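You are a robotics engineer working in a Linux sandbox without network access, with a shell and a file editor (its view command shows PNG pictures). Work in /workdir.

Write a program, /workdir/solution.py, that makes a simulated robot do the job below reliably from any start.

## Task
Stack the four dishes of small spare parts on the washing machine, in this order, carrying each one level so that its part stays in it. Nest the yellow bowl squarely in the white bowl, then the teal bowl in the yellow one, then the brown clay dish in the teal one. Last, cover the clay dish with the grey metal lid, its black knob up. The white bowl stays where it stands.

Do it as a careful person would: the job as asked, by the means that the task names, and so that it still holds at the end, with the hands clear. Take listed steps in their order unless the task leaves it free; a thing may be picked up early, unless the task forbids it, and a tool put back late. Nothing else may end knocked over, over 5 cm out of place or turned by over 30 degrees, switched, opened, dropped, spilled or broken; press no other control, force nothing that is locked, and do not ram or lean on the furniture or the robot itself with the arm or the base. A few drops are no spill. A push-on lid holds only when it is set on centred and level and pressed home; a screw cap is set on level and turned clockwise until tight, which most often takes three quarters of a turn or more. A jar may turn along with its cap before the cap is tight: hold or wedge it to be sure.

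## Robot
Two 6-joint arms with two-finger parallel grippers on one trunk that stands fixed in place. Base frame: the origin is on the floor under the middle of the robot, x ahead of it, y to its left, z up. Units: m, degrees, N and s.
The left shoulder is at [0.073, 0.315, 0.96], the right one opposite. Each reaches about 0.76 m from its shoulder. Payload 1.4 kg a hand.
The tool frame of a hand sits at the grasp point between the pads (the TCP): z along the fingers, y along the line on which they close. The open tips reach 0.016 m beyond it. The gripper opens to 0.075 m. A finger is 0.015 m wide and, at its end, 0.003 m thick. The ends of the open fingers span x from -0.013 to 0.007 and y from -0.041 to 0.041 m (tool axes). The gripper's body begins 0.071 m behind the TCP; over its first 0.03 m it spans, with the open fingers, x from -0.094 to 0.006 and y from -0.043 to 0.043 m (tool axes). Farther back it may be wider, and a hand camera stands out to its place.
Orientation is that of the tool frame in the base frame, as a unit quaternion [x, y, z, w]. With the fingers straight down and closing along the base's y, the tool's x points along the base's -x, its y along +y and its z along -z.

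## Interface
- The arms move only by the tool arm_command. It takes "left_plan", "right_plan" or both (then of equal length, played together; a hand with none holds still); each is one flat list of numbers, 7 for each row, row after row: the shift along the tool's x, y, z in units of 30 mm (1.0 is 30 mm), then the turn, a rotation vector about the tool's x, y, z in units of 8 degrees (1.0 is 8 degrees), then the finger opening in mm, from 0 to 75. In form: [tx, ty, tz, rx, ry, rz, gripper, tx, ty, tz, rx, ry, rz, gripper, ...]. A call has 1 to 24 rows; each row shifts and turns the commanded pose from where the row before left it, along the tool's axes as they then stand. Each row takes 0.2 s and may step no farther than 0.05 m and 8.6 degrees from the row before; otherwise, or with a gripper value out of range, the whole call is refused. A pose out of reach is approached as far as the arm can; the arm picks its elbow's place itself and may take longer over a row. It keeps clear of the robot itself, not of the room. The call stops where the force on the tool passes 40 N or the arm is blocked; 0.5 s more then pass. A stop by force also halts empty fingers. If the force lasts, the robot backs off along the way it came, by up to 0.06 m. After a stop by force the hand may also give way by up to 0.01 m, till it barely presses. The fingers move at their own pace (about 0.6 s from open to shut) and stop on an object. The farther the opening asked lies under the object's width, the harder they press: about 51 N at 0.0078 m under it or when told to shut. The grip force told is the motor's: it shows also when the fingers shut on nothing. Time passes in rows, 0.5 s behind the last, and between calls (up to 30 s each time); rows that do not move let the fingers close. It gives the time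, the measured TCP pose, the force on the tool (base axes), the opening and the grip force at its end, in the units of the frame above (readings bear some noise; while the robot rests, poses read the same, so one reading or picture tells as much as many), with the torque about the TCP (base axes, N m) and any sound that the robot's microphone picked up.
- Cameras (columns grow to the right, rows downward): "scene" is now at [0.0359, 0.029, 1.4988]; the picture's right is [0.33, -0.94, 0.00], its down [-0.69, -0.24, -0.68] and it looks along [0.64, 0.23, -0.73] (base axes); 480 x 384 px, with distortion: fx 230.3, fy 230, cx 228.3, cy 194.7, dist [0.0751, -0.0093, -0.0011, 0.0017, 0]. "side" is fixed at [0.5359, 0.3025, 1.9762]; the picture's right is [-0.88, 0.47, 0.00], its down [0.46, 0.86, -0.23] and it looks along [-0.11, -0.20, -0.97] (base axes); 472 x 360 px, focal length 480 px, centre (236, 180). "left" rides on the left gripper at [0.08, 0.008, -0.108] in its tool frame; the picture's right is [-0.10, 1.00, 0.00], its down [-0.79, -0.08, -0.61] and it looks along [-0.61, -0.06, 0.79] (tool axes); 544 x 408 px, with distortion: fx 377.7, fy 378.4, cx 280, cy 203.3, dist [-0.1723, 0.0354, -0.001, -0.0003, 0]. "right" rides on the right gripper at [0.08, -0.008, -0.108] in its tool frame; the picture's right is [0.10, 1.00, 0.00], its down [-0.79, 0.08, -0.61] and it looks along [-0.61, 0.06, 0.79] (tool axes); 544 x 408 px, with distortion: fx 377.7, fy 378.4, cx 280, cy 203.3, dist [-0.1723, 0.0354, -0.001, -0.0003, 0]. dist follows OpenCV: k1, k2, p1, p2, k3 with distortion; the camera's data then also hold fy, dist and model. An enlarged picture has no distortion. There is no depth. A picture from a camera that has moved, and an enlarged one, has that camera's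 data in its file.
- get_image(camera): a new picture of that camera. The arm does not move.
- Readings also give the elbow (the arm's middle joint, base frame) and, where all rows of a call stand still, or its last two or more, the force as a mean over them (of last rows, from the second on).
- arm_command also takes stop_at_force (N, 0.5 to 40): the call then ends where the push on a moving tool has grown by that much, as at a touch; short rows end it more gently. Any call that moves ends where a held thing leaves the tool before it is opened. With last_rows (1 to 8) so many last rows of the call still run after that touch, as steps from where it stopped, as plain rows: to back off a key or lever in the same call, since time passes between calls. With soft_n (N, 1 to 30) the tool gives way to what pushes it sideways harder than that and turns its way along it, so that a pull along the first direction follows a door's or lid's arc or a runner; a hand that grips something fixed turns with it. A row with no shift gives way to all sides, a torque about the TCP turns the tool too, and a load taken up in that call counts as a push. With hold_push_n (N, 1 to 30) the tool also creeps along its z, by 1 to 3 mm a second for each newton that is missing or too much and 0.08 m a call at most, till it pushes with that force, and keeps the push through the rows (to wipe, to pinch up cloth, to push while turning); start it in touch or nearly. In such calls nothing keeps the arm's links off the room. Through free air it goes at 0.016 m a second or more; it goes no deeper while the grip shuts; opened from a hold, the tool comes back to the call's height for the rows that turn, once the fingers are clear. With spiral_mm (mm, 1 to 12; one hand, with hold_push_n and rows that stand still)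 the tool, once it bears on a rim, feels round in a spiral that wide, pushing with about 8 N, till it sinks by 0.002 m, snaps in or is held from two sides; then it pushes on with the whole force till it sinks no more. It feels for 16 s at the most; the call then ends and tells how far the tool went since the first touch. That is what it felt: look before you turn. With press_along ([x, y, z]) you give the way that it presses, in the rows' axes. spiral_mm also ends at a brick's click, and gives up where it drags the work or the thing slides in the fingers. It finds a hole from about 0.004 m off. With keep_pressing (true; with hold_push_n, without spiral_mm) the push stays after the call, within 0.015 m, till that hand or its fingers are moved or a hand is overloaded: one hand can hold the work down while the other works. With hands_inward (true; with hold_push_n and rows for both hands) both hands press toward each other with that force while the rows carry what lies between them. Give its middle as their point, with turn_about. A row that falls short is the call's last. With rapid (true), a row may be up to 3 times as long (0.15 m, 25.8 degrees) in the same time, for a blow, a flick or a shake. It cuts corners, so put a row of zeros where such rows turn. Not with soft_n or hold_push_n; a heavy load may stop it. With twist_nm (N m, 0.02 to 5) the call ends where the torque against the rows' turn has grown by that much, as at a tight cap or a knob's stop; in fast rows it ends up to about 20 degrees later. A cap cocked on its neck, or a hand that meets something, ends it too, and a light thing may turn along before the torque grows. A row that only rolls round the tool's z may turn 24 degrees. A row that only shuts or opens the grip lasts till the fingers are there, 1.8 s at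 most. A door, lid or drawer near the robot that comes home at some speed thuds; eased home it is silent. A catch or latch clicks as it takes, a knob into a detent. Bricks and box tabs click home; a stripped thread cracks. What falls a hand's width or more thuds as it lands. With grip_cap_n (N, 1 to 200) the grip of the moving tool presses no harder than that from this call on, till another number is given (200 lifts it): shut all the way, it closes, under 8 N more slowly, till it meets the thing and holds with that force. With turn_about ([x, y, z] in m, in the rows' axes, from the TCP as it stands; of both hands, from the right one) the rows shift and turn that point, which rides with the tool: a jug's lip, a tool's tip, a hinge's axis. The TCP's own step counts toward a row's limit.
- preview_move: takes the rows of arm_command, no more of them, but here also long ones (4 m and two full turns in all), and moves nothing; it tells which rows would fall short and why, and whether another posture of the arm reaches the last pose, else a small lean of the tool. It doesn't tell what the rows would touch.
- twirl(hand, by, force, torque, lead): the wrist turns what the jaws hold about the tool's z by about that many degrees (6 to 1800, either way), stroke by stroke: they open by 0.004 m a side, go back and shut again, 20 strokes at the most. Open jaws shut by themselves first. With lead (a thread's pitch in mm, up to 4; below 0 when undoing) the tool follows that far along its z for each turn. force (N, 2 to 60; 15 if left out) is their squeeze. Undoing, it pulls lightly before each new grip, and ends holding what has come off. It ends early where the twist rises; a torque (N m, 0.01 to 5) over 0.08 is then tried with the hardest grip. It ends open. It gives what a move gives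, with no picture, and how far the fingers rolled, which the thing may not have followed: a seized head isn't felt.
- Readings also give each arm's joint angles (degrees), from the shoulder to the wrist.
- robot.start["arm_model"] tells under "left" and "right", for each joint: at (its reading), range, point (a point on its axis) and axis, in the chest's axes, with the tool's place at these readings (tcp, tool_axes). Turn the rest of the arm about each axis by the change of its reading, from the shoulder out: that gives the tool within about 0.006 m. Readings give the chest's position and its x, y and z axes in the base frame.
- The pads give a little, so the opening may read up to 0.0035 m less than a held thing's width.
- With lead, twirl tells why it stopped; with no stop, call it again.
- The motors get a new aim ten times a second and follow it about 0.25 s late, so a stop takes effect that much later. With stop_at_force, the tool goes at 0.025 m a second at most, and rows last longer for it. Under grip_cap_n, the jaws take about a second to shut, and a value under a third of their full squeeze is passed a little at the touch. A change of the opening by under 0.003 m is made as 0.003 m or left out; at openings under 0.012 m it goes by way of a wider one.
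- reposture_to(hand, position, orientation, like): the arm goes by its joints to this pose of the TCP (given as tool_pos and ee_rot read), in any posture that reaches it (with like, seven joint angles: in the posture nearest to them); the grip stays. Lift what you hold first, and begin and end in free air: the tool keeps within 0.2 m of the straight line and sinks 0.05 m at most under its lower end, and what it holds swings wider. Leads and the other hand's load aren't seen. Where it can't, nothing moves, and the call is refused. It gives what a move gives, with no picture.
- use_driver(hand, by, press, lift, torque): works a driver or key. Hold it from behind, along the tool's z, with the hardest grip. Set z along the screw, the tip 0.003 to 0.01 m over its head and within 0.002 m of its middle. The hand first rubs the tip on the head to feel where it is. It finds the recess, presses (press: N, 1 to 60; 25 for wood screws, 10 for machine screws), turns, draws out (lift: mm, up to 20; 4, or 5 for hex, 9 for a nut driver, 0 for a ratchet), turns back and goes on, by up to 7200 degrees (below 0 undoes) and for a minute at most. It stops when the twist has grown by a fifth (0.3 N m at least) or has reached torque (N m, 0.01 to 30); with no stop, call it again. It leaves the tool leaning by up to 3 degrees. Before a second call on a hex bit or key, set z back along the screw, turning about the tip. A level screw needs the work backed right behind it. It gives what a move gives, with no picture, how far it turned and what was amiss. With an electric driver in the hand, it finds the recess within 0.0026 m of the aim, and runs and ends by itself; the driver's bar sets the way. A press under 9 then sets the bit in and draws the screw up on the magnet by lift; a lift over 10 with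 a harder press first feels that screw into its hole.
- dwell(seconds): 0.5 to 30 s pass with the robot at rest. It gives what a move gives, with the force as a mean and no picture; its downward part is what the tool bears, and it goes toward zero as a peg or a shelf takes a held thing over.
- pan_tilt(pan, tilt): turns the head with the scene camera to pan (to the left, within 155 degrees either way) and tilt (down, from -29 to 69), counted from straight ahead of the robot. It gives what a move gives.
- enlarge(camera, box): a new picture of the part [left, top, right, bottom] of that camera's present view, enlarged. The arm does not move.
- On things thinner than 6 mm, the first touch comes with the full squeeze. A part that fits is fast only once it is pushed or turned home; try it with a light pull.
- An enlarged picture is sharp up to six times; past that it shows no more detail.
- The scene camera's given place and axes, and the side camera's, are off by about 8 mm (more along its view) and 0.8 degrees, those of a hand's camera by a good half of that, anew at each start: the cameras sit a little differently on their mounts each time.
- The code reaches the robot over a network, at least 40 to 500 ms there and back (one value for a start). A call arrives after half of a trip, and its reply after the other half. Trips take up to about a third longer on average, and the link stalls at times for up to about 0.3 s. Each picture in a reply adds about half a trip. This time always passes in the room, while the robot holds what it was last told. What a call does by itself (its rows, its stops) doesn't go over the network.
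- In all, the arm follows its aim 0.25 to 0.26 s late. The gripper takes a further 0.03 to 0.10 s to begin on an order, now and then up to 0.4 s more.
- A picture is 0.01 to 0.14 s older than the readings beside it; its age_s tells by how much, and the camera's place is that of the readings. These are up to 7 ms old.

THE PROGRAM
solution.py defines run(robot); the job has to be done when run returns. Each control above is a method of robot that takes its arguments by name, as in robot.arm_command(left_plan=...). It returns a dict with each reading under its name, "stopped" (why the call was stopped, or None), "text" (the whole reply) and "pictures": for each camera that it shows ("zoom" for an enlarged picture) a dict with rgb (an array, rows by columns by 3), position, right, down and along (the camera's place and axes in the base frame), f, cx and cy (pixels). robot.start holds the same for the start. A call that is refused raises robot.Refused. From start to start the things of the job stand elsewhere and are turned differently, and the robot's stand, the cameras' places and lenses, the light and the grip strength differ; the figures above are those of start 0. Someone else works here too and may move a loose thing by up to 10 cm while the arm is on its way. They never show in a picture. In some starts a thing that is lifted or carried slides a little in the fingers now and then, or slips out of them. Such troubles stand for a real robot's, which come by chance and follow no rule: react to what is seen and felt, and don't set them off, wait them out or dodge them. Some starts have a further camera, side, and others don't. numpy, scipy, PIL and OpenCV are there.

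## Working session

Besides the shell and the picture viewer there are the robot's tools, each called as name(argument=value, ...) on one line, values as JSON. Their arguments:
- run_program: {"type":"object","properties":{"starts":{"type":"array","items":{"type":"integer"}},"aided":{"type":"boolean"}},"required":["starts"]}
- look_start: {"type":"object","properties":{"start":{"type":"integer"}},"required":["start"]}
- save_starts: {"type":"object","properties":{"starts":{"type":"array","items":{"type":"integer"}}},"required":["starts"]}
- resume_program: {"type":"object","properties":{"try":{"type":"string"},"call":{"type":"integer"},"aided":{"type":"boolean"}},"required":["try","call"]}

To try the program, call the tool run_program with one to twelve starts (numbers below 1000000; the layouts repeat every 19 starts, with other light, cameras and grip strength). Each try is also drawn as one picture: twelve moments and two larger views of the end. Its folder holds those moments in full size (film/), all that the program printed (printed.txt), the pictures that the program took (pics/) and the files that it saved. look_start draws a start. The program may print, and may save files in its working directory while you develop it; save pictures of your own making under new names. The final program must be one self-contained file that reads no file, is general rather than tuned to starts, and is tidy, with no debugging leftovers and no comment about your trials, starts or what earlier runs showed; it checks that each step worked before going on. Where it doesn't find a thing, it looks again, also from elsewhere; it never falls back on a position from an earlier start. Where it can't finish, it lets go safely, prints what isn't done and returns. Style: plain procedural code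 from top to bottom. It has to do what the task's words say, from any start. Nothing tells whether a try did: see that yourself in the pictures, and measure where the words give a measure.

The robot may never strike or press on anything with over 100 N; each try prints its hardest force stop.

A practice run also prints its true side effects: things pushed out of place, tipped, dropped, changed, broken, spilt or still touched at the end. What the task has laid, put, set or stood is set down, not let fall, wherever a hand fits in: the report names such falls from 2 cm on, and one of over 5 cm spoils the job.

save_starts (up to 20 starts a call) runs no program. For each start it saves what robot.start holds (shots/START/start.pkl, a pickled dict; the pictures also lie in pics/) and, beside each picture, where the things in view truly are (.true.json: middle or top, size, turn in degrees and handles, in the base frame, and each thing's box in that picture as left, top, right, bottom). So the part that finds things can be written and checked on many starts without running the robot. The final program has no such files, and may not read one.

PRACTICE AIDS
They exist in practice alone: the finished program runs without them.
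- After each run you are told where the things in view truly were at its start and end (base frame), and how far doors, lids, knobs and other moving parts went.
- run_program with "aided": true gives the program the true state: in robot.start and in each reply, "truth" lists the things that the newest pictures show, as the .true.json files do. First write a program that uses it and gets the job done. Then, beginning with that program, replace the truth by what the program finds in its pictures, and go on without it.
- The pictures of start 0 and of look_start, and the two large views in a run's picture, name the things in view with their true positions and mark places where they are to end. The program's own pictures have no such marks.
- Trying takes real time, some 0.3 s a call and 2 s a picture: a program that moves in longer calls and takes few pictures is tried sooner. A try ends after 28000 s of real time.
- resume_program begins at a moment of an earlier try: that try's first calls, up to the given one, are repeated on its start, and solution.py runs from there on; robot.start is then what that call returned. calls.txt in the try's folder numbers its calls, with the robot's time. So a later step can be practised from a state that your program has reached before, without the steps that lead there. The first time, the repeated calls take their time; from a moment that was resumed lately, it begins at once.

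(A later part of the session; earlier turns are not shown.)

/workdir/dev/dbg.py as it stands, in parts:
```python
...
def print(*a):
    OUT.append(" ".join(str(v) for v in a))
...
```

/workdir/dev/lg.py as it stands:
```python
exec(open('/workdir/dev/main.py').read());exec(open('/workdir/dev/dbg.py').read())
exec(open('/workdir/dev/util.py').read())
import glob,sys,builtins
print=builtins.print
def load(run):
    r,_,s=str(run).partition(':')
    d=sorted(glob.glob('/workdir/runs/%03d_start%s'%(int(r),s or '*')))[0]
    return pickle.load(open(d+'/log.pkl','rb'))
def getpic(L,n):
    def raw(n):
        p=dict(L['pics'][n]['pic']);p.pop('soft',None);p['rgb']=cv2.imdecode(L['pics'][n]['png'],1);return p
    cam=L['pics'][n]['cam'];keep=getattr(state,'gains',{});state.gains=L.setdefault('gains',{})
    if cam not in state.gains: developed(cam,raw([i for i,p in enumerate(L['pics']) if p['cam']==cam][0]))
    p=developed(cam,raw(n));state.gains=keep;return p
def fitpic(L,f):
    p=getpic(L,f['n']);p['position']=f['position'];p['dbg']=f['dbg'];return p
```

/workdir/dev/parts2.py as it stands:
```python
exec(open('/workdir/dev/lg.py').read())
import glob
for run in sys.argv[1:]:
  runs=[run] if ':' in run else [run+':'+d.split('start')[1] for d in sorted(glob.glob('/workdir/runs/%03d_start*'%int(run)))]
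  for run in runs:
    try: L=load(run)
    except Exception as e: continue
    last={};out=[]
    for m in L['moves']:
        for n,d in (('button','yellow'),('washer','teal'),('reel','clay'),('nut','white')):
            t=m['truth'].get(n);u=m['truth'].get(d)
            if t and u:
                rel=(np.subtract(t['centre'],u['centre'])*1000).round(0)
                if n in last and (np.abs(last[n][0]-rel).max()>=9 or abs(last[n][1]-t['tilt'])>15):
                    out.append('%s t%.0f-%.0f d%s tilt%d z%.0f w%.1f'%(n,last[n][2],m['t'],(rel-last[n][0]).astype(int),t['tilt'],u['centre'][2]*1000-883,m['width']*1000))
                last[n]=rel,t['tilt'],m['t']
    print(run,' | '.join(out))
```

View /workdir/runs/026_start73/film.png

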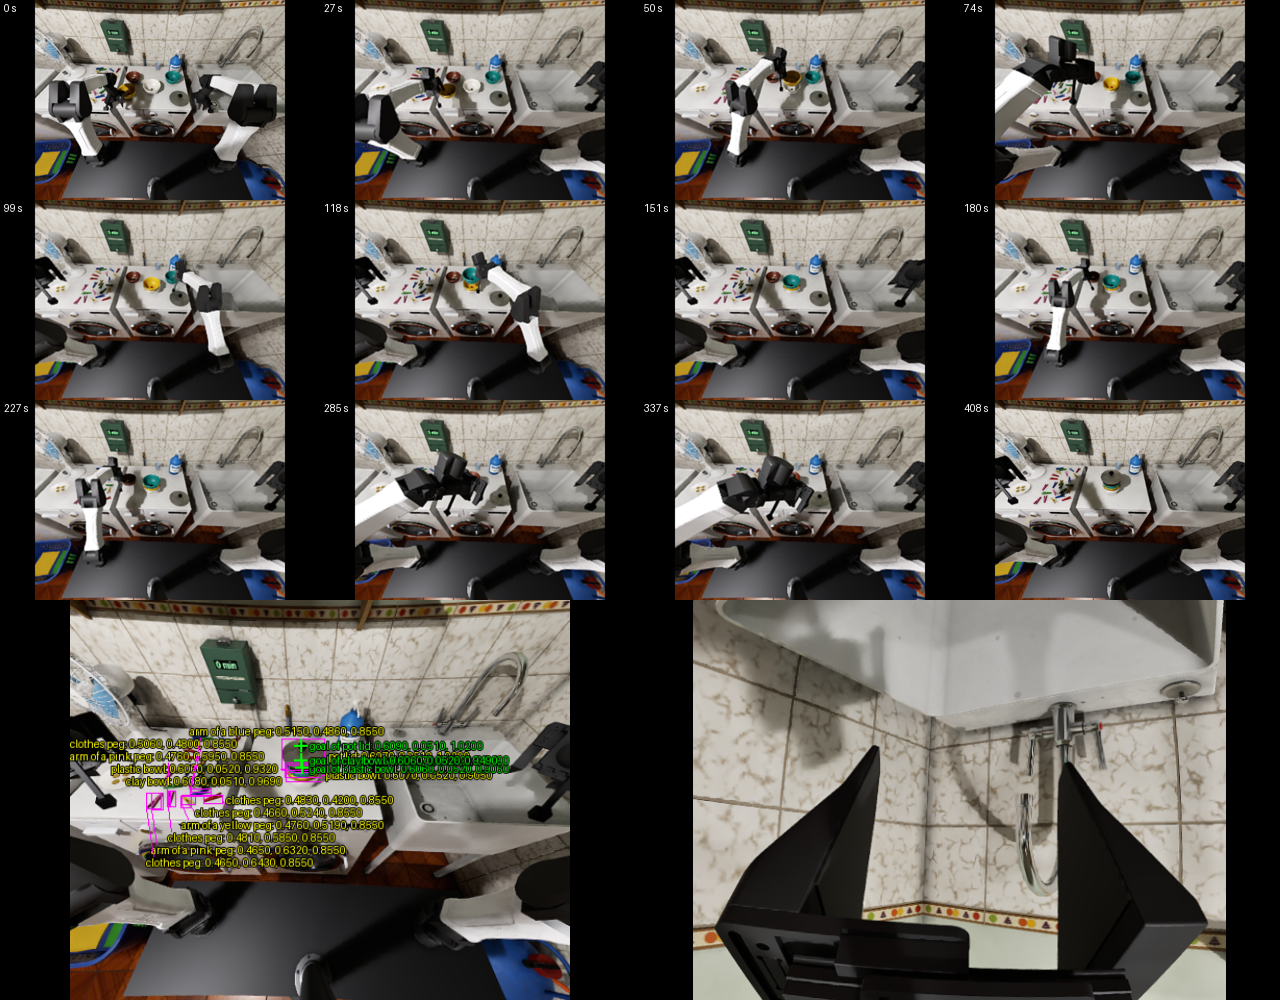

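```bash
cd /workdir && cat dev/pr.sh dev/sum.sh dev/grips2.py; ls runs/026_start73
```

```text
# usage: pr.sh RUN[:START] [grep pattern] [width]
r=${1%%:*}; s='*'; case $1 in *:*) s=${1##*:};; esac
for d in /workdir/runs/$(printf %03d $r)_start$s; do echo "== $d"; f=$d/dbg.txt; [ -f $f ] || f=$d/printed.txt; grep -v '^\.\.\.\.' $f | grep -E "${2:-.}" | sed 's/, /,/g; s/\[ */[/g; s/  */ /g' | cut -c1-${3:-210}; done
# one line per placement: plan, true tilt, what the head measured
cd /workdir; sh dev/pr.sh $1 'plan|stands|The |Not|Giving|Back|^==|clear|!!' 220 | python3 -c "
import sys,re
o=[]
for l in sys.stdin:
    l=l.strip()
    if l.startswith('=='): print(' '.join(o)); o=[l.split('start')[1]+':']
    elif l.startswith('plan'): w=l.split(); o.append('%s/%s%s,%s c%s'%(w[1][0].upper(),w[2][0],w[3],w[5],w[6]))
    elif l.startswith('clear'):
        m=re.findall(r'\] (-?\d+) -?[\d.]+',l[l.find('|'):]) ; o.append('t'+'/'.join(m)+' |')
    elif l.startswith('stands'): pass
    else: o.append('<<'+l[:70]+'>>')
print(' '.join(o))"
python3 dev/parts2.py $1 | grep ' [a-z]' | cut -c1-200
import pickle,glob,sys,numpy as np,collections,math
R=collections.defaultdict(list)
for d in sorted(sum([glob.glob('/workdir/runs/%03d_*'%int(r)) for r in sys.argv[1:]],[])):
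    L=pickle.load(open(d+'/log.pkl','rb'));M=L['moves']
    for a,b,c in zip(M,M[1:],M[2:]):
        if a['width']>.04 and a['width']<.05 and b['width']<.02 and a['hand']==b['hand']:
            T=a['read'];n=min((n for n in ('yellow','teal','clay') if n in a['truth']),key=lambda n:np.linalg.norm(T[:3,3]-a['truth'][n]['centre']),default=None)
            if not n or n not in c['truth'] or a['truth'][n]['centre'][2]>.89: continue
            p,q=a['truth'][n],c['truth'][n];f=T[:3,2]*(1,1,0);f/=np.linalg.norm(f)
            rad=(T[:3,3]-p['centre'])*(1,1,0);rad-=f*(rad@f);rad/=np.linalg.norm(rad);side=np.sign(np.cross(f,rad)[2])
            mv=np.subtract(q['centre'],p['centre'])*1000
            R[n,int(round(math.degrees(math.acos(-T[2,2]))/5)*5),a['hand'][0],int(side)].append((mv@f,mv@rad,side*((q['yaw']-p['yaw']+180)%360-180),q['tilt'],c['width']*1000))
np.set_printoptions(precision=1,suppress=True,linewidth=200,floatmode='fixed')
print('forward radial yaw tilt width')
for k,v in sorted(R.items()): print(k,len(v),np.mean(v,0),np.std(v,0),'max w',np.max(v,0)[-1].round(1))
calls.txt
dbg.txt
film
film.png
log.pkl
pics
printed.txt
solution.py
```

```bash
cd /workdir && sh dev/sum.sh 26; sh dev/pr.sh 26:73 "plan|stands|The |SETBACK|lifted|beside|way|before close|closed|!!" 220
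```

```text
49: Y/l120,45 c0.4 t-1/0 | T/r140,60 c5.2 <<!! t 120.4 stopped stopped in row 6 (right hand): the held thing left >> <<The teal bowl: the right arm didn't get there: stopped in row 6 (right>> T/r-100,60 c4.9 t1/0 | C/l120,50 c2.0 t0/1 | L/l90,55 c8.3 t1/1 |
52: Y/l120,40 c0.3 t-1/1 | T/r-100,65 c7.2 t1/2 | C/l120,50 c1.4 t0/3 | L/l90,55 c1.5 t4/4 |
55: Y/l120,40 c0.3 t-1/1 | T/r-100,65 c13.0 t1/2 | C/l120,50 c0.8 t0/1 | L/l90,50 c2.8 t2/2 |
60: Y/l120,40 c0.3 t-1/1 | T/r-120,50 c0.8 t1/1 | C/l130,40 c0.4 t1/1 | L/l90,50 c0.7 t1/1 |
61: Y/l120,40 c0.3 t-1/2 | T/r-130,45 c0.5 t1/2 | C/l130,40 c0.4 t1/8 | L/l90,45 c0.3 t9/9 |
66: Y/l120,40 c0.3 t-1/1 | T/r-120,65 c6.2 t0/1 | C/l130,55 c2.3 t2/2 | L/l90,55 c1.4 t3/3 |
68: Y/l120,45 c0.7 t-1/0 | T/r130,61 c11.5 t0/0 | C/l120,55 c2.7 t1/0 | L/l90,55 c12.9 t0/0 |
71: Y/l120,40 c0.3 t-1/1 | T/r-100,65 c9.4 t1/2 | C/l120,50 c1.6 t2/1 | L/l90,55 c2.1 t1/1 |
73: Y/l120,40 c0.3 t-1/2 | T/r-130,55 c1.3 t1/1 | C/l130,50 c0.9 <<!! t 185.5 stopped stopped in row 11 (left hand): the held thing left >> <<The clay dish: the left arm didn't get there: stopped in row 11 (left >> C/l110,45 c0.6 t1/2 | L/l90,55 c1.7 <<!! t 308.2 stopped stopped in row 8 (left hand): the held thing left t>> <<The lid: the left arm didn't get there: stopped in row 8 (left hand): >> L/l105,55 c1.7 t2/2 |
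74: Y/l120,40 c0.3 t-1/1 | T/r140,65 c12.1 t1/1 | C/l120,50 c1.5 t1/4 | L/l90,55 c1.9 t5/5 |
26:52 button t34-38 d[19  5  2] tilt4 z3 w5.4
26:61 button t35-40 d[13  1 -1] tilt2 z2 w2.8 | washer t111-116 d[26  3  1] tilt2 z1 w2.8
26:66 button t31-35 d[9 1 0] tilt3 z2 w2.7
26:73 reel t182-186 d[-19  11   2] tilt8 z-5 w0.4
== /workdir/runs/026_start73
plan yellow left 120 120 40 0.3
 before close t 31.3 w 0.0448 0.0 F [-4.6,-1.2,0.6] lag [-0. 0. -1.] | white [0.604,0.05,0.883] -1 90.0 | yellow [0.544,0.25,0.883] 0 90.0 | part [0. 0.] 0
 closed t 36.8 w 0.0034 15.6 F [-2.4,-0.7,0.1] lag [2. 1. 0.] | white [0.604,0.05,0.883] -1 90.0 | yellow [0.551,0.251,0.887] 4 96.0 | part [8. 3.] 4
 lifted t 39.2 w 0.0034 15.0 F [-1.1,-0.8,-2.0] lag [-3. 2. -4.] | white [0.604,0.05,0.883] -1 90.0 | yellow [0.551,0.252,0.903] 4 94.0 | part [7. 2.] 4
 beside t 42.1 w 0.0034 14.9 F [-0.2,0.5,-2.2] lag [-2. 1. -2.] | white [0.604,0.05,0.883] -1 90.0 | yellow [0.545,0.252,0.974] 2 94.0 | part [6. 4.] 2
 way t 45.1 w 0.0034 15.1 F [-6.1,1.6,-3.4] lag [-4. 2. -6.] | white [0.604,0.05,0.883] 0 90.0 | yellow [0.56,0.191,0.966] 2 88.0 | part [7. 3.] 2
 way t 49.7 w 0.0034 15.1 F [-6.5,3.0,-2.9] lag [-2. 2. -4.] | white [0.604,0.05,0.883] 0 90.0 | yellow [0.606,0.048,0.972] 3 76.0 | part [7. 1.] 3
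 stands? yellow [0.3 0.4 4.8] [-0.4 1.2]
plan teal right -130 -130 55 1.3
 before close t 100.8 w 0.0448 0.1 F [-5.0,-1.7,0.1] lag [-1. -1. -0.] | yellow [0.605,0.05,0.906] 2 75.0 | teal [0.724,-0.14,0.883] 0 90.0 | part [0. 0.] 0
 closed t 105.8 w 0.0076 9.2 F [-7.8,-2.2,0.4] lag [-2. -1. -4.] | yellow [0.605,0.05,0.906] 2 75.0 | teal [0.722,-0.141,0.884] 1 92.0 | part [0. 0.] 1
 lifted t 107.2 w 0.0076 9.7 F [-6.0,-1.7,-2.1] lag [-2. -1. -6.] | yellow [0.605,0.05,0.906] 2 75.0 | teal [0.722,-0.141,0.897] 1 91.0 | part [0. 0.] 1
 beside t 111.0 w 0.0076 9.4 F [8.7,2.2,0.1] lag [-2. 0. -7.] | yellow [0.605,0.05,0.906] 2 75.0 | teal [0.68,-0.146,0.996] 1 92.0 | part [0. -1.] 1
 way t 113.7 w 0.0076 9.6 F [5.1,1.5,0.4] lag [-2. 0. -9.] | yellow [0.605,0.05,0.906] 2 75.0 | teal [0.656,-0.088,0.996] 2 97.0 | part [1. 0.] 2
 way t 118.1 w 0.0076 9.4 F [-6.4,-4.8,-2.4] lag [-3. -1. -4.] | yellow [0.605,0.05,0.906] 2 75.0 | teal [0.601,0.047,1.002] 3 111.0 | part [1. 0.] 3
 stands? teal [1.8 1.3 -2.8] [-0. 0.1]
plan clay left 130 120 50 0.9
 before close t 172.6 w 0.0448 0.1 F [1.6,-1.5,1.1] lag [1. 1. 1.] | teal [0.606,0.052,0.932] 1 111.0 | clay [0.724,0.23,0.878] 0 90.0 | part [0. 0.] 0
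 closed t 178.3 w 0.0042 55.7 F [-7.3,0.6,-0.6] lag [4. -0. 2.] | teal [0.606,0.052,0.932] 1 111.0 | clay [0.731,0.237,0.878] 1 103.0 | part [2. -3.] 1
 lifted t 182.2 w 0.0042 56.2 F [1.2,0.5,-2.5] lag [-13. 3. -22.] | teal [0.606,0.052,0.932] 1 111.0 | clay [0.728,0.238,0.888] 2 101.0 | part [2. -3.] 2
 !! t 185.5 stopped stopped in row 11 (left hand): the held thing left the tool; the commanded pose is now the measured one
The clay dish: the left arm didn't get there: stopped in row 11 (left hand): the held thing left the tool; the commanded pose is now the measured one.
 SETBACK t 185.5 w 0.0004 0.2 F [-6.5,0.8,-2.0] lag [0. 0. 0.] | teal [0.606,0.052,0.932] 1 111.0 | clay [0.693,0.266,0.878] 0 105.0 | part [-17. 8.] 8
 stands? clay [84.4 213.9 -83.9] [0.9 0. ]
 stands? teal [0.6 -1.4 -3. ] [-0.1 0.1]
plan clay left 110 120 45 0.6
 before close t 219.0 w 0.0448 0.0 F [-8.1,-0.8,-0.4] lag [1. -0. 0.] | teal [0.606,0.052,0.932] 1 111.0 | clay [0.693,0.266,0.878] 0 105.0 | part [-15. 9.] 0
 closed t 223.9 w 0.0106 56.2 F [-6.6,-0.9,0.6] lag [2. -0. 1.] | teal [0.606,0.052,0.932] 1 111.0 | clay [0.694,0.266,0.878] 0 105.0 | part [-16. 9.] 0
 lifted t 227.8 w 0.0103 55.9 F [-2.4,-0.3,-4.7] lag [-12. 1. -24.] | teal [0.606,0.052,0.932] 1 111.0 | clay [0.691,0.268,0.885] 2 103.0 | part [-15. 9.] 2
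 beside t 234.3 w 0.0099 56.0 F [0.7,0.7,-3.9] lag [-9. 1. -26.] | teal [0.606,0.052,0.932] 1 111.0 | clay [0.652,0.266,1.016] 5 114.0 | part [-17. 7.] 5
 way t 237.2 w 0.0099 55.7 F [-4.5,1.2,-5.3] lag [-9. 3. -22.] | teal [0.606,0.052,0.932] 1 111.0 | clay [0.64,0.205,1.021] 3 108.0 | part [-17. 8.] 3
 way t 241.8 w 0.0099 55.2 F [-3.3,1.9,-4.4] lag [-8. 4. -23.] | teal [0.606,0.052,0.932] 1 111.0 | clay [0.604,0.051,1.015] 6 92.0 | part [-14. 11.] 6
 stands? clay [0.9 -0.6 7.7] [-1. 0.1]
plan lid left 90 90 55 1.7
 before close t 295.4 w 0.0749 0.0 F [-6.0,7.9,-0.3] lag [1. -2. -0.] | clay [0.608,0.051,0.969] 2 92.0 | lid [0.514,-0.186,0.873] 0 0.0
 closed t 301.1 w 0.0327 27.7 F [0.5,0.0,0.8] lag [2. -3. -2.] | clay [0.608,0.051,0.969] 2 92.0 | lid [0.514,-0.186,0.873] 0 0.0
 lifted t 305.0 w 0.0327 27.7 F [4.2,-4.1,-0.2] lag [-1. 2. -11.] | clay [0.608,0.051,0.969] 2 92.0 | lid [0.514,-0.187,0.89] 1 -1.0
 !! t 308.2 stopped stopped in row 8 (left hand): the held thing left the tool; the commanded pose is now the measured one
The lid: the left arm didn't get there: stopped in row 8 (left hand): the held thing left the tool; the commanded pose is now the measured one.
 SETBACK t 308.2 w 0.0 43.3 F [1.2,0.2,-0.3] lag [0. 0. 0.] | clay [0.608,0.051,0.969] 2 92.0 | lid [0.507,-0.18,0.873] 0 -4.0
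 stands? lid [-100.3 -230.4 -146. ] [0.9 -0.1]
 stands? clay [-0.1 -0.1 7.9] [-1. 0.1]
plan lid left 105 90 55 1.7
 before close t 350.2 w 0.0745 0.1 F [-2.4,2.9,1.1] lag [-1. -2. 3.] | clay [0.608,0.051,0.969] 2 92.0 | lid [0.507,-0.18,0.873] 0 -4.0
 closed t 355.1 w 0.0327 28.0 F [-3.7,3.9,-0.1] lag [-1. -2. 2.] | clay [0.608,0.051,0.969] 2 92.0 | lid [0.507,-0.179,0.873] 0 -4.0
 lifted t 357.7 w 0.0327 26.8 F [8.3,-10.1,-1.5] lag [-3. 1. -9.] | clay [0.608,0.051,0.969] 2 92.0 | lid [0.507,-0.18,0.888] 1 -5.0
 beside t 365.6 w 0.0327 26.7 F [-3.1,2.7,-2.4] lag [-3. 1. -6.] | clay [0.608,0.051,0.969] 2 92.0 | lid [0.455,-0.131,1.047] 0 -20.0
 way t 368.8 w 0.0327 27.5 F [-3.1,1.9,-3.9] lag [-4. -1. -11.] | clay [0.608,0.051,0.969] 2 92.0 | lid [0.499,-0.078,1.041] 1 -14.0
 way t 374.0 w 0.0327 27.4 F [-10.8,4.9,-6.1] lag [-2. -0. -6.] | clay [0.608,0.051,0.969] 2 92.0 | lid [0.609,0.054,1.053] 3 3.0
 stands? lid [1.1 0. -1.2] [-0.9 0.2]
```

```bash
cd /workdir && cat dev/seat2.py; python3 dev/seat2.py clay 4 26:61 26:74 26:52 26:68 26:49 26:60 26:55 26:66
```

```text
exec(open('/workdir/dev/lg.py').read())
import re
np.set_printoptions(precision=1,suppress=True,linewidth=220,floatmode='fixed')
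name=sys.argv[1];below=ORDER[ORDER.index(name)-1];back=int(sys.argv[2])
import glob
for run in sys.argv[3:]:
    L=load(run);ms=L['moves']
    r,s=run.split(':');txt=open(glob.glob('/workdir/runs/%03d_start%s/dbg.txt'%(int(r),s))[0]).read().split('\n')
    bears={}
    for a,b in zip(txt,txt[1:]):
        if a.strip().startswith('bear'): bears[float(b.split()[2])]=re.sub(' +',' ',a.strip()[5:])
    for i,m in enumerate(ms[1:],1):
        t=ms[i-1]['truth'].get(name);u=ms[i-1]['truth'].get(below)
        if t and u and m['width']>ms[i-1]['width']+.008 and (ms[i-1]['width']<.0105 or name=='lid' and ms[i-1]['width']<.035) and m['hand']==ms[i-1]['hand'] and np.linalg.norm(np.subtract(t['centre'],m['read'][:3,3]))<.1 and t['centre'][2]>.89 and not any(k in m['truth'] and np.linalg.norm(np.subtract(m['truth'][k]['centre'],t['centre'])[:2])<.03 for k in ORDER[ORDER.index(name)+1:]):
            print(run)
            for k in ms[i-back:i+4]:
                t=k['truth'].get(name);u=k['truth'].get(below)
                if not(t and u): continue
                print(' ',k['t'],'sag %.0f z %.1f'%((k['aim'][2,3]-k['read'][2,3])*1000,k['read'][2,3]*1000),'w %.1f'%(k['width']*1000),'rel',(np.subtract(t['centre'],u['centre'])*1000).round().astype(int),'tilt',t['tilt'],u['tilt'],'low',(np.array(u['centre'])*1000).round().astype(int),bears.get(k['t'],''))
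26:61
  239.2 sag 10 z 996.1 w 4.3 rel [ 1 -2 37] tilt 2 1 low [561  58 932] [ 0.9 -1. 7.6] [-0.6 0.4] sunk 0.2 excess 16.5
  240.7 sag 6 z 996.0 w 4.3 rel [ 1 -2 37] tilt 2 1 low [561  58 932] [ 0.7 -1. 7.5] [-0.6 0.3] sunk 0.2 excess 20.3
  242.3 sag 2 z 995.7 w 4.3 rel [ 1 -2 37] tilt 2 1 low [561  58 932] [ 0.7 -1. 7.3] [-0.6 0.4] sunk 0.2 excess 24.1
  243.8 sag 1 z 995.4 w 4.3 rel [ 1 -2 37] tilt 2 1 low [561  58 932] 
  246.2 sag 1 z 995.7 w 15.2 rel [ 3 -2 33] tilt 8 1 low [561  58 932] 
  247.4 sag 3 z 1004.3 w 15.2 rel [ 3 -2 33] tilt 8 1 low [561  58 932] 
  248.5 sag 0 z 1007.4 w 24.2 rel [ 3 -2 33] tilt 8 1 low [561  58 932] 
  250.8 sag 1 z 1043.6 w 24.2 rel [ 3 -2 33] tilt 8 1 low [561  58 932] 
26:74
  216.4 sag 9 z 1000.5 w 4.3 rel [ 2  0 37] tilt 1 1 low [611 130 938] [ 0.1 -0.1 7.3] [-0.8 0.3] sunk -0.0 excess 21.5
  217.6 sag 5 z 1000.1 w 4.3 rel [ 2  0 37] tilt 1 1 low [611 130 938] [-0. -0.1 7.2] [-0.7 0.2] sunk 0.2 excess 25.2
  218.8 sag 2 z 999.2 w 4.3 rel [ 2  0 36] tilt 1 1 low [611 130 938] [ 0.5 -0.1 6.8] [-1. 0.4] sunk 0.6 excess 28.6
  220.1 sag 1 z 999.4 w 4.3 rel [ 2  0 36] tilt 1 1 low [611 130 938] 
  222.3 sag 0 z 999.7 w 15.3 rel [ 3  1 35] tilt 4 1 low [611 130 938] 
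  223.3 sag 2 z 1008.1 w 15.3 rel [ 3  1 35] tilt 4 1 low [611 130 938] 
  224.2 sag 1 z 1009.5 w 24.3 rel [ 3  1 35] tilt 4 1 low [611 130 938] 
  226.4 sag 2 z 1040.6 w 24.3 rel [ 3  1 35] tilt 4 1 low [611 130 938] 
26:52
  240.2 sag 11 z 991.0 w 4.2 rel [ 3 -2 36] tilt 1 2 low [610 117 931] [ 1.1 -0.5 7.3] [-0.9 0.2] sunk 0.3 excess 17.4
  241.6 sag 7 z 990.6 w 4.2 rel [ 2 -2 36] tilt 2 2 low [611 117 931] [ 1.3 -0.4 7.1] [-1. 0.3] sunk 0.3 excess 21.1
  243.0 sag 4 z 989.9 w 4.2 rel [ 3 -2 36] tilt 1 2 low [610 117 931] [ 1.2 -0.3 7. ] [-0.9 0.3] sunk 0.5 excess 24.7
  244.4 sag 1 z 990.0 w 4.2 rel [ 3 -2 36] tilt 1 2 low [610 117 931] 
  245.9 sag 1 z 989.9 w 15.2 rel [ 2  0 35] tilt 3 0 low [611 116 931] 
  246.9 sag 4 z 997.1 w 15.2 rel [ 2  0 35] tilt 3 0 low [611 116 931] 
  248.0 sag 2 z 999.1 w 24.4 rel [ 2  0 35] tilt 3 0 low [611 116 931] 
  250.2 sag 3 z 1029.9 w 24.4 rel [ 2  0 35] tilt 3 0 low [611 116 931] 
26:68
  223.7 sag 9 z 1006.6 w 4.3 rel [ 2  1 37] tilt 0 1 low [610  62 938] [1.8 0.6 6.9] [-0.7 0.3] sunk 0.2 excess 24.8
  225.0 sag 5 z 1006.4 w 4.3 rel [ 2  1 37] tilt 0 1 low [610  62 938] [1.8 0.6 6.9] [-0.7 0.4] sunk 0.1 excess 28.7
  226.3 sag 1 z 1006.2 w 4.3 rel [ 2  1 37] tilt 0 1 low [610  62 938] [1.7 0.6 7. ] [-0.8 0.4] sunk 0.0 excess 32.7
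  227.6 sag 1 z 1006.0 w 4.3 rel [ 2  1 37] tilt 0 1 low [610  62 938] 
  229.1 sag 1 z 1006.0 w 15.4 rel [ 2  1 37] tilt 0 1 low [610  62 938] 
  230.1 sag 5 z 1012.0 w 15.4 rel [ 2  1 37] tilt 0 1 low [610  62 938] 
  230.9 sag 3 z 1014.5 w 24.2 rel [ 2  1 37] tilt 0 1 low [610  62 938] 
  233.1 sag 2 z 1044.8 w 24.2 rel [ 2  1 37] tilt 0 1 low [610  62 938] 
26:49
  279.5 sag 9 z 1001.2 w 4.8 rel [ 2  0 38] tilt 1 0 low [614  59 938] [0.6 0.6 7.4] [-0.8 0.3] sunk 0.2 excess 25.6
  280.8 sag 6 z 1001.0 w 4.8 rel [ 2  0 38] tilt 1 0 low [614  59 938] [1. 0.4 7.3] [-0.9 0.4] sunk 0.1 excess 29.5
  282.2 sag 2 z 1000.7 w 4.8 rel [ 2  0 37] tilt 1 0 low [614  59 938] [1.2 0.4 7.3] [-1. 0.4] sunk 0.2 excess 33.4
  283.5 sag 1 z 1000.6 w 4.8 rel [ 2  0 37] tilt 1 0 low [614  59 938] 
  284.9 sag 1 z 1000.3 w 15.6 rel [ 2  0 37] tilt 1 0 low [614  59 938] 
  286.2 sag 4 z 1008.0 w 15.6 rel [ 2  0 37] tilt 1 0 low [614  59 938] 
  287.0 sag 4 z 1008.2 w 24.6 rel [ 2  0 37] tilt 1 0 low [614  59 938] 
  289.2 sag 4 z 1038.5 w 24.6 rel [ 2  0 37] tilt 1 0 low [614  59 938] 
26:60
  257.1 sag 11 z 1009.7 w 4.0 rel [ 1  1 37] tilt 1 1 low [560  58 933] [-0.5 0.3 8.2] [-0.2 0.7] sunk 0.4 excess 15.2
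  258.9 sag 8 z 1009.4 w 4.0 rel [ 1  1 37] tilt 1 1 low [560  58 933] [-0.4 0.4 8.2] [-0.2 0.8] sunk 0.3 excess 19.0
  260.8 sag 4 z 1009.2 w 4.0 rel [ 1  1 37] tilt 1 1 low [560  58 933] [-0.4 0.4 8.2] [-0.2 0.9] sunk 0.1 excess 22.9
  262.6 sag 2 z 1008.5 w 3.9 rel [ 1  0 37] tilt 2 1 low [560  58 933] 
  264.2 sag 2 z 1008.3 w 14.9 rel [ 1  0 37] tilt 1 1 low [560  58 933] 
  265.4 sag 6 z 1014.6 w 14.9 rel [ 1  0 37] tilt 1 1 low [560  58 933] 
  266.6 sag 4 z 1016.6 w 23.9 rel [ 1  0 37] tilt 1 1 low [560  58 933] 
  269.0 sag 3 z 1054.5 w 23.9 rel [ 1  0 37] tilt 1 1 low [560  58 933] 
26:55
  289.4 sag 9 z 1008.0 w 4.3 rel [ 0 -2 38] tilt 1 0 low [613 132 938] [-0.2 -0.9 7.1] [-0.3 0.8] sunk 0.1 excess 22.6
  291.5 sag 5 z 1007.8 w 4.3 rel [ 0 -2 38] tilt 1 0 low [613 132 938] [-0.1 -0.9 7. ] [-0.3 0.9] sunk 0.2 excess 26.5
  293.6 sag 1 z 1007.6 w 4.3 rel [ 0 -2 37] tilt 1 0 low [613 132 938] [-0.3 -0.8 7. ] [-0.3 0.9] sunk 0.1 excess 30.4
  295.7 sag 1 z 1007.4 w 4.3 rel [ 0 -2 37] tilt 2 0 low [613 132 938] 
  297.5 sag 1 z 1007.3 w 15.2 rel [ 0 -2 37] tilt 1 0 low [613 132 938] 
  298.8 sag 3 z 1015.9 w 15.2 rel [ 0 -2 37] tilt 1 0 low [613 132 938] 
  300.2 sag 3 z 1015.9 w 24.2 rel [ 0 -2 37] tilt 1 0 low [613 132 938] 
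  302.7 sag 5 z 1046.8 w 24.2 rel [ 0 -2 37] tilt 1 0 low [613 132 938] 
26:66
  226.7 sag 12 z 993.6 w 6.7 rel [ 3 -1 35] tilt 1 2 low [616 105 931] [-0.4 -0. 6.4] [-0.6 0.9] sunk 0.1 excess 16.2
  228.0 sag 8 z 993.3 w 6.7 rel [ 3 -1 35] tilt 2 2 low [616 105 931] [-0.3 0.1 6.2] [-0.7 1. ] sunk 0.2 excess 20.0
  229.3 sag 5 z 992.6 w 6.7 rel [ 3 -1 35] tilt 2 2 low [616 105 931] [0.2 0.4 5.7] [-0.8 1.2] sunk 0.7 excess 23.3
  230.6 sag 1 z 992.3 w 6.7 rel [ 3 -1 35] tilt 2 2 low [616 105 931] 
  232.0 sag 1 z 992.2 w 17.8 rel [ 3 -1 35] tilt 2 2 low [616 105 931] 
  233.1 sag 7 z 996.9 w 17.8 rel [ 3 -1 35] tilt 2 2 low [616 105 931] 
  234.1 sag 3 z 1000.9 w 26.7 rel [ 3 -1 35] tilt 2 2 low [616 105 931] 
  236.3 sag 1 z 1032.0 w 26.7 rel [ 3 -1 35] tilt 2 2 low [616 105 931] 
```

```bash
cd /workdir && cat > dev/bias.py <<'E'
import pickle,glob,sys,re,numpy as np,collections
np.set_printoptions(precision=1,suppress=True,linewidth=220,floatmode='fixed')
ORDER=["white","yellow","teal","clay","lid"]
MID={'white':.033,'yellow':.033,'teal':.033,'clay':.028,'lid':.023}
SEAT = {"yellow": 0.017, "teal": 0.029, "clay": 0.037, "lid": 0.056}
R=collections.defaultdict(list)
for d in sorted(sum([glob.glob('/workdir/runs/%03d_*'%int(r)) for r in sys.argv[1:]],[])):
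    L=pickle.load(open(d+'/log.pkl','rb'));M={round(m['t'],1):m for m in L['moves']}
    txt=open(d+'/dbg.txt').read().split('\n');name=None
    for a,b,c in zip(txt,txt[1:],txt[2:]):
        if a.startswith('plan'): name=a.split()[1]
        if a.strip().startswith('bear') and c.strip().startswith('seated'):
            v=[float(x) for x in re.findall(r'-?\d+\.\d*',a)][:5]
            t=float(b.split()[2]);m=M[min(M,key=lambda k:abs(k-t))];below=ORDER[ORDER.index(name)-1]
            if name in m['truth'] and below in m['truth']:
                rel=(np.subtract(m['truth'][name]['centre'],m['truth'][below]['centre'])+(0,0,MID[below]-MID[name]-SEAT[name]))*1000
                R[name].append(np.r_[np.array(v[:3])-rel,rel,v[3:]])
for k,v in R.items():
    v=np.array(v);print(k,len(v),'err',v[:,:3].mean(0),'sd',v[:,:3].std(0),'true',v[:,3:6].mean(0),v[:,3:6].std(0),'tilt',v[:,6:].mean(0))
E
python3 dev/bias.py 25 26
```

```text
yellow 22 err [ 0.4 -0.1 -0.8] sd [1.2 0.7 0.6] true [ 0.5 -0.1  4.2] [0.7 0.6 2.6] tilt [-0.6  0.4]
teal 21 err [0.4 0.2 0.2] sd [1.3 1.1 1.1] true [0.6 0.6 3.0] [0.7 0.7 2.4] tilt [-0.4 -0.6]
clay 22 err [-1.0  0.2  1.9] sd [0.9 0.8 1.7] true [ 1.9 -0.2  4.4] [1.0 1.3 0.8] tilt [-0.8  0.5]
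lid 21 err [ 2.6 -0.8 -1.3] sd [2.6 1.1 1.1] true [-1.0  0.6 -0.1] [2.9 1.3 0.3] tilt [-2.7  0.7]
```

```bash
cd /workdir && python3 dev/seat2.py clay 16 26:61 26:74 26:52 26:68 | cut -c1-150
```

```text
26:61
  217.0 sag 26 z 1043.4 w 4.3 rel [ 54 129  83] tilt 1 2 low [561  58 932] 
  221.4 sag 25 z 1046.6 w 4.3 rel [-2  3 85] tilt 1 2 low [561  58 932] 
  223.5 sag 24 z 1018.6 w 4.3 rel [-4  1 57] tilt 1 2 low [561  58 932] 
  224.6 sag 25 z 1015.0 w 4.3 rel [-3 -1 54] tilt 2 2 low [561  58 932] 
  226.2 sag 24 z 1012.6 w 4.3 rel [-4 -2 53] tilt 2 2 low [561  58 932] [-2.5 -1.7 22.6] [0. 0.2] sunk 1.9 excess 2.1
  227.8 sag 21 z 1011.6 w 4.3 rel [-4 -2 52] tilt 1 2 low [561  58 932] [-3.4 -1.4 21.9] [0.3 0.2] sunk 0.9 excess 5.2
  229.4 sag 24 z 1004.8 w 4.3 rel [-6 -1 44] tilt 0 2 low [561  58 932] [-4.5 -0.2 14.4] [ 1.3 -0.4] sunk 7.7 excess 0.0
  231.2 sag 25 z 1001.6 w 4.3 rel [-3  0 40] tilt 1 2 low [561  58 932] [-0.8 0.4 9.8] [ 0.5 -0.3] sunk 3.7 excess 0.0
  232.8 sag 23 z 998.8 w 4.3 rel [ 0  1 37] tilt 2 1 low [560  57 932] [-0.4 0.3 7.6] [-0.1 -0.1] sunk 2.3 excess 1.7
  234.4 sag 21 z 997.2 w 4.3 rel [ 1 -2 37] tilt 2 1 low [561  58 932] [ 1.1 -1. 7.6] [-0.8 0.4] sunk 0.6 excess 5.1
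  236.0 sag 17 z 996.9 w 4.3 rel [ 1 -2 37] tilt 2 1 low [561  58 932] [ 1. -1. 7.6] [-0.7 0.4] sunk 0.1 excess 9.0
  237.5 sag 14 z 996.5 w 4.3 rel [ 1 -2 37] tilt 2 1 low [561  58 932] [ 1. -1.1 7.6] [-0.6 0.3] sunk 0.2 excess 12.7
  239.2 sag 10 z 996.1 w 4.3 rel [ 1 -2 37] tilt 2 1 low [561  58 932] [ 0.9 -1. 7.6] [-0.6 0.4] sunk 0.2 excess 16.5
  240.7 sag 6 z 996.0 w 4.3 rel [ 1 -2 37] tilt 2 1 low [561  58 932] [ 0.7 -1. 7.5] [-0.6 0.3] sunk 0.2 excess 20.3
  242.3 sag 2 z 995.7 w 4.3 rel [ 1 -2 37] tilt 2 1 low [561  58 932] [ 0.7 -1. 7.3] [-0.6 0.4] sunk 0.2 excess 24.1
  243.8 sag 1 z 995.4 w 4.3 rel [ 1 -2 37] tilt 2 1 low [561  58 932] 
  246.2 sag 1 z 995.7 w 15.2 rel [ 3 -2 33] tilt 8 1 low [561  58 932] 
  247.4 sag 3 z 1004.3 w 15.2 rel [ 3 -2 33] tilt 8 1 low [561  58 932] 
  248.5 sag 0 z 1007.4 w 24.2 rel [ 3 -2 33] tilt 8 1 low [561  58 932] 
  250.8 sag 1 z 1043.6 w 24.2 rel [ 3 -2 33] tilt 8 1 low [561  58 932] 
26:74
  201.2 sag 24 z 1057.9 w 4.4 rel [-3 -3 92] tilt 1 1 low [612 130 939] 
  202.3 sag 27 z 1048.2 w 4.4 rel [-3 -3 83] tilt 0 1 low [612 130 939] 
  204.0 sag 28 z 1020.8 w 4.4 rel [-2  1 54] tilt 1 1 low [612 130 939] 
  205.3 sag 29 z 1015.8 w 4.4 rel [-2  1 49] tilt 0 1 low [612 130 939] [-0.8 0.2 19.7] [0.2 0.1] sunk 4.6 excess 0.0
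  206.5 sag 29 z 1012.5 w 4.4 rel [ 0  0 46] tilt 0 1 low [612 130 939] [ 0.4 0.3 16.4] [-0.2 0.2] sunk 3.3 excess 0.0
  207.8 sag 28 z 1009.3 w 4.4 rel [ 0  1 43] tilt 0 1 low [612 130 939] [ 0.1 0.4 13.4] [-0.2 0.1] sunk 3.1 excess 0.0
  209.0 sag 29 z 1004.3 w 4.4 rel [-1  1 38] tilt 0 1 low [612 130 939] [-0.3 0.5 8.6] [-0.1 0.1] sunk 5.0 excess 0.0
  210.2 sag 27 z 1002.6 w 4.4 rel [ 0  1 37] tilt 0 0 low [611 130 939] [-0.2 0.5 7.3] [-0.2 0. ] sunk 1.6 excess 2.4
  211.5 sag 23 z 1002.2 w 4.3 rel [ 1  1 37] tilt 1 0 low [611 130 939] [0. 0.3 7.5] [-0.4 0.1] sunk 0.1 excess 6.4
  212.7 sag 19 z 1001.8 w 4.3 rel [ 1  1 37] tilt 1 0 low [611 130 938] [0.3 0.1 7.4] [-0.5 0.2] sunk 0.2 excess 10.2
  213.9 sag 16 z 1001.3 w 4.3 rel [ 2  0 37] tilt 1 0 low [611 130 938] [ 0.6 -0. 7.2] [-0.7 0.2] sunk 0.3 excess 13.8
  215.2 sag 13 z 1000.7 w 4.3 rel [ 2  0 37] tilt 1 1 low [611 130 938] [ 0.6 -0.1 7. ] [-0.7 0.2] sunk 0.4 excess 17.5
  216.4 sag 9 z 1000.5 w 4.3 rel [ 2  0 37] tilt 1 1 low [611 130 938] [ 0.1 -0.1 7.3] [-0.8 0.3] sunk -0.0 excess 21.5
  217.6 sag 5 z 1000.1 w 4.3 rel [ 2  0 37] tilt 1 1 low [611 130 938] [-0. -0.1 7.2] [-0.7 0.2] sunk 0.2 excess 25.2
  218.8 sag 2 z 999.2 w 4.3 rel [ 2  0 36] tilt 1 1 low [611 130 938] [ 0.5 -0.1 6.8] [-1. 0.4] sunk 0.6 excess 28.6
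  220.1 sag 1 z 999.4 w 4.3 rel [ 2  0 36] tilt 1 1 low [611 130 938] 
  222.3 sag 0 z 999.7 w 15.3 rel [ 3  1 35] tilt 4 1 low [611 130 938] 
  223.3 sag 2 z 1008.1 w 15.3 rel [ 3  1 35] tilt 4 1 low [611 130 938] 
  224.2 sag 1 z 1009.5 w 24.3 rel [ 3  1 35] tilt 4 1 low [611 130 938] 
  226.4 sag 2 z 1040.6 w 24.3 rel [ 3  1 35] tilt 4 1 low [611 130 938] 
26:52
  223.3 sag 30 z 1012.1 w 4.2 rel [-4  0 55] tilt 1 2 low [611 116 931] 
  224.4 sag 29 z 1014.1 w 4.2 rel [-2 -3 58] tilt 1 2 low [611 116 931] 
  225.8 sag 28 z 1013.7 w 4.2 rel [-2 -3 58] tilt 1 2 low [611 116 931] [-1.5 -2.4 28.8] [-0.4 0.3] sunk 0.0 excess 2.0
  227.3 sag 23 z 1014.8 w 4.2 rel [ 0 -2 60] tilt 1 2 low [611 116 931] [ 0.1 -1.9 29.9] [-0.7 0.4] sunk -1.2 excess 7.2
  228.7 sag 24 z 1009.4 w 4.2 rel [-2  0 54] tilt 0 2 low [611 116 931] [-1.9 -0.2 24.3] [0.2 0.1] sunk 5.8 excess 0.0
  230.2 sag 25 z 1004.9 w 4.2 rel [-2  0 48] tilt 0 2 low [611 116 931] [-1.5 0. 19.2] [ 0.6 -0. ] sunk 4.9 excess 0.0
  231.6 sag 26 z 999.2 w 4.2 rel [-1  0 43] tilt 0 2 low [611 116 931] [-1.5 0. 13.9] [0.5 0. ] sunk 5.5 excess 0.0
  233.0 sag 27 z 994.5 w 4.2 rel [ 0  0 38] tilt 1 2 low [611 116 931] [-0.1 0.3 9.2] [0.1 0. ] sunk 4.7 excess 0.0
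  234.5 sag 25 z 992.5 w 4.2 rel [ 1  0 37] tilt 1 1 low [611 116 931] [ 1.1 -0.1 7.9] [-0.5 0.1] sunk 1.6 excess 2.4
  235.9 sag 22 z 991.6 w 4.2 rel [ 3 -1 35] tilt 1 2 low [611 116 932] [ 1.6 -0.4 7.4] [-1. 0.2] sunk 0.6 excess 5.8
  237.3 sag 19 z 991.2 w 4.2 rel [ 2 -1 35] tilt 1 2 low [611 116 932] [ 1. -0.5 7.7] [-0.9 0.2] sunk 0.1 excess 9.8
  238.8 sag 15 z 991.1 w 4.2 rel [ 2 -2 35] tilt 1 2 low [611 117 932] [ 0.9 -0.5 7.7] [-0.9 0.2] sunk 0.1 excess 13.7
  240.2 sag 11 z 991.0 w 4.2 rel [ 3 -2 36] tilt 1 2 low [610 117 931] [ 1.1 -0.5 7.3] [-0.9 0.2] sunk 0.3 excess 17.4
  241.6 sag 7 z 990.6 w 4.2 rel [ 2 -2 36] tilt 2 2 low [611 117 931] [ 1.3 -0.4 7.1] [-1. 0.3] sunk 0.3 excess 21.1
  243.0 sag 4 z 989.9 w 4.2 rel [ 3 -2 36] tilt 1 2 low [610 117 931] [ 1.2 -0.3 7. ] [-0.9 0.3] sunk 0.5 excess 24.7
  244.4 sag 1 z 990.0 w 4.2 rel [ 3 -2 36] tilt 1 2 low [610 117 931] 
  245.9 sag 1 z 989.9 w 15.2 rel [ 2  0 35] tilt 3 0 low [611 116 931] 
  246.9 sag 4 z 997.1 w 15.2 rel [ 2  0 35] tilt 3 0 low [611 116 931] 
  248.0 sag 2 z 999.1 w 24.4 rel [ 2  0 35] tilt 3 0 low [611 116 931] 
  250.2 sag 3 z 1029.9 w 24.4 rel [ 2  0 35] tilt 3 0 low [611 116 931] 
26:68
  207.2 sag 29 z 1060.6 w 4.3 rel [-1  1 89] tilt 0 0 low [610  63 938] 
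  208.3 sag 26 z 1059.5 w 4.3 rel [-1 -1 89] tilt 0 0 low [610  63 938] 
  210.3 sag 26 z 1026.8 w 4.3 rel [-1 -2 55] tilt 1 0 low [610  63 938] 
  211.6 sag 27 z 1021.6 w 4.3 rel [ 0 -3 50] tilt 1 0 low [610  63 938] [-0.1 -2.2 19.7] [0.1 0.3] sunk 4.9 excess 0.0
  212.9 sag 30 z 1017.5 w 4.3 rel [ 0 -3 46] tilt 1 0 low [610  63 938] [-0.2 -1.9 15.9] [0.2 0.2] sunk 4.0 excess 0.0
  214.3 sag 32 z 1010.9 w 4.3 rel [-1 -1 39] tilt 1 0 low [610  63 938] [-1.2 -0.4 8.7] [0.6 0.2] sunk 6.9 excess 0.0
  215.7 sag 29 z 1010.1 w 4.3 rel [ 1  0 38] tilt 1 0 low [610  63 938] [0.8 0.8 7.9] [-0. -0.2] sunk 1.1 excess 2.9
  217.0 sag 27 z 1008.7 w 4.3 rel [ 1  1 37] tilt 0 1 low [610  62 938] [0.8 0.6 7.2] [-0.2 -0.1] sunk 1.0 excess 6.0
  218.3 sag 24 z 1007.9 w 4.3 rel [ 2  1 37] tilt 0 1 low [610  62 938] [1.6 0.4 7.1] [-0.5 0.1] sunk 0.4 excess 9.6
  219.7 sag 20 z 1007.5 w 4.3 rel [ 2  1 37] tilt 0 1 low [610  62 938] [1.6 0.5 7. ] [-0.5 0.1] sunk 0.2 excess 13.3
  221.0 sag 16 z 1007.2 w 4.3 rel [ 2  1 37] tilt 0 1 low [610  62 938] [1.6 0.5 7.2] [-0.6 0.2] sunk 0.1 excess 17.3
  222.4 sag 13 z 1006.9 w 4.3 rel [ 2  1 37] tilt 0 1 low [610  62 938] [1.9 0.5 7. ] [-0.7 0.3] sunk 0.2 excess 21.1
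  223.7 sag 9 z 1006.6 w 4.3 rel [ 2  1 37] tilt 0 1 low [610  62 938] [1.8 0.6 6.9] [-0.7 0.3] sunk 0.2 excess 24.8
  225.0 sag 5 z 1006.4 w 4.3 rel [ 2  1 37] tilt 0 1 low [610  62 938] [1.8 0.6 6.9] [-0.7 0.4] sunk 0.1 excess 28.7
  226.3 sag 1 z 1006.2 w 4.3 rel [ 2  1 37] tilt 0 1 low [610  62 938] [1.7 0.6 7. ] [-0.8 0.4] sunk 0.0 excess 32.7
  227.6 sag 1 z 1006.0 w 4.3 rel [ 2  1 37] tilt 0 1 low [610  62 938] 
  229.1 sag 1 z 1006.0 w 15.4 rel [ 2  1 37] tilt 0 1 low [610  62 938] 
  230.1 sag 5 z 1012.0 w 15.4 rel [ 2  1 37] tilt 0 1 low [610  62 938] 
  230.9 sag 3 z 1014.5 w 24.2 rel [ 2  1 37] tilt 0 1 low [610  62 938] 
  233.1 sag 2 z 1044.8 w 24.2 rel [ 2  1 37] tilt 0 1 low [610  62 938] 
```

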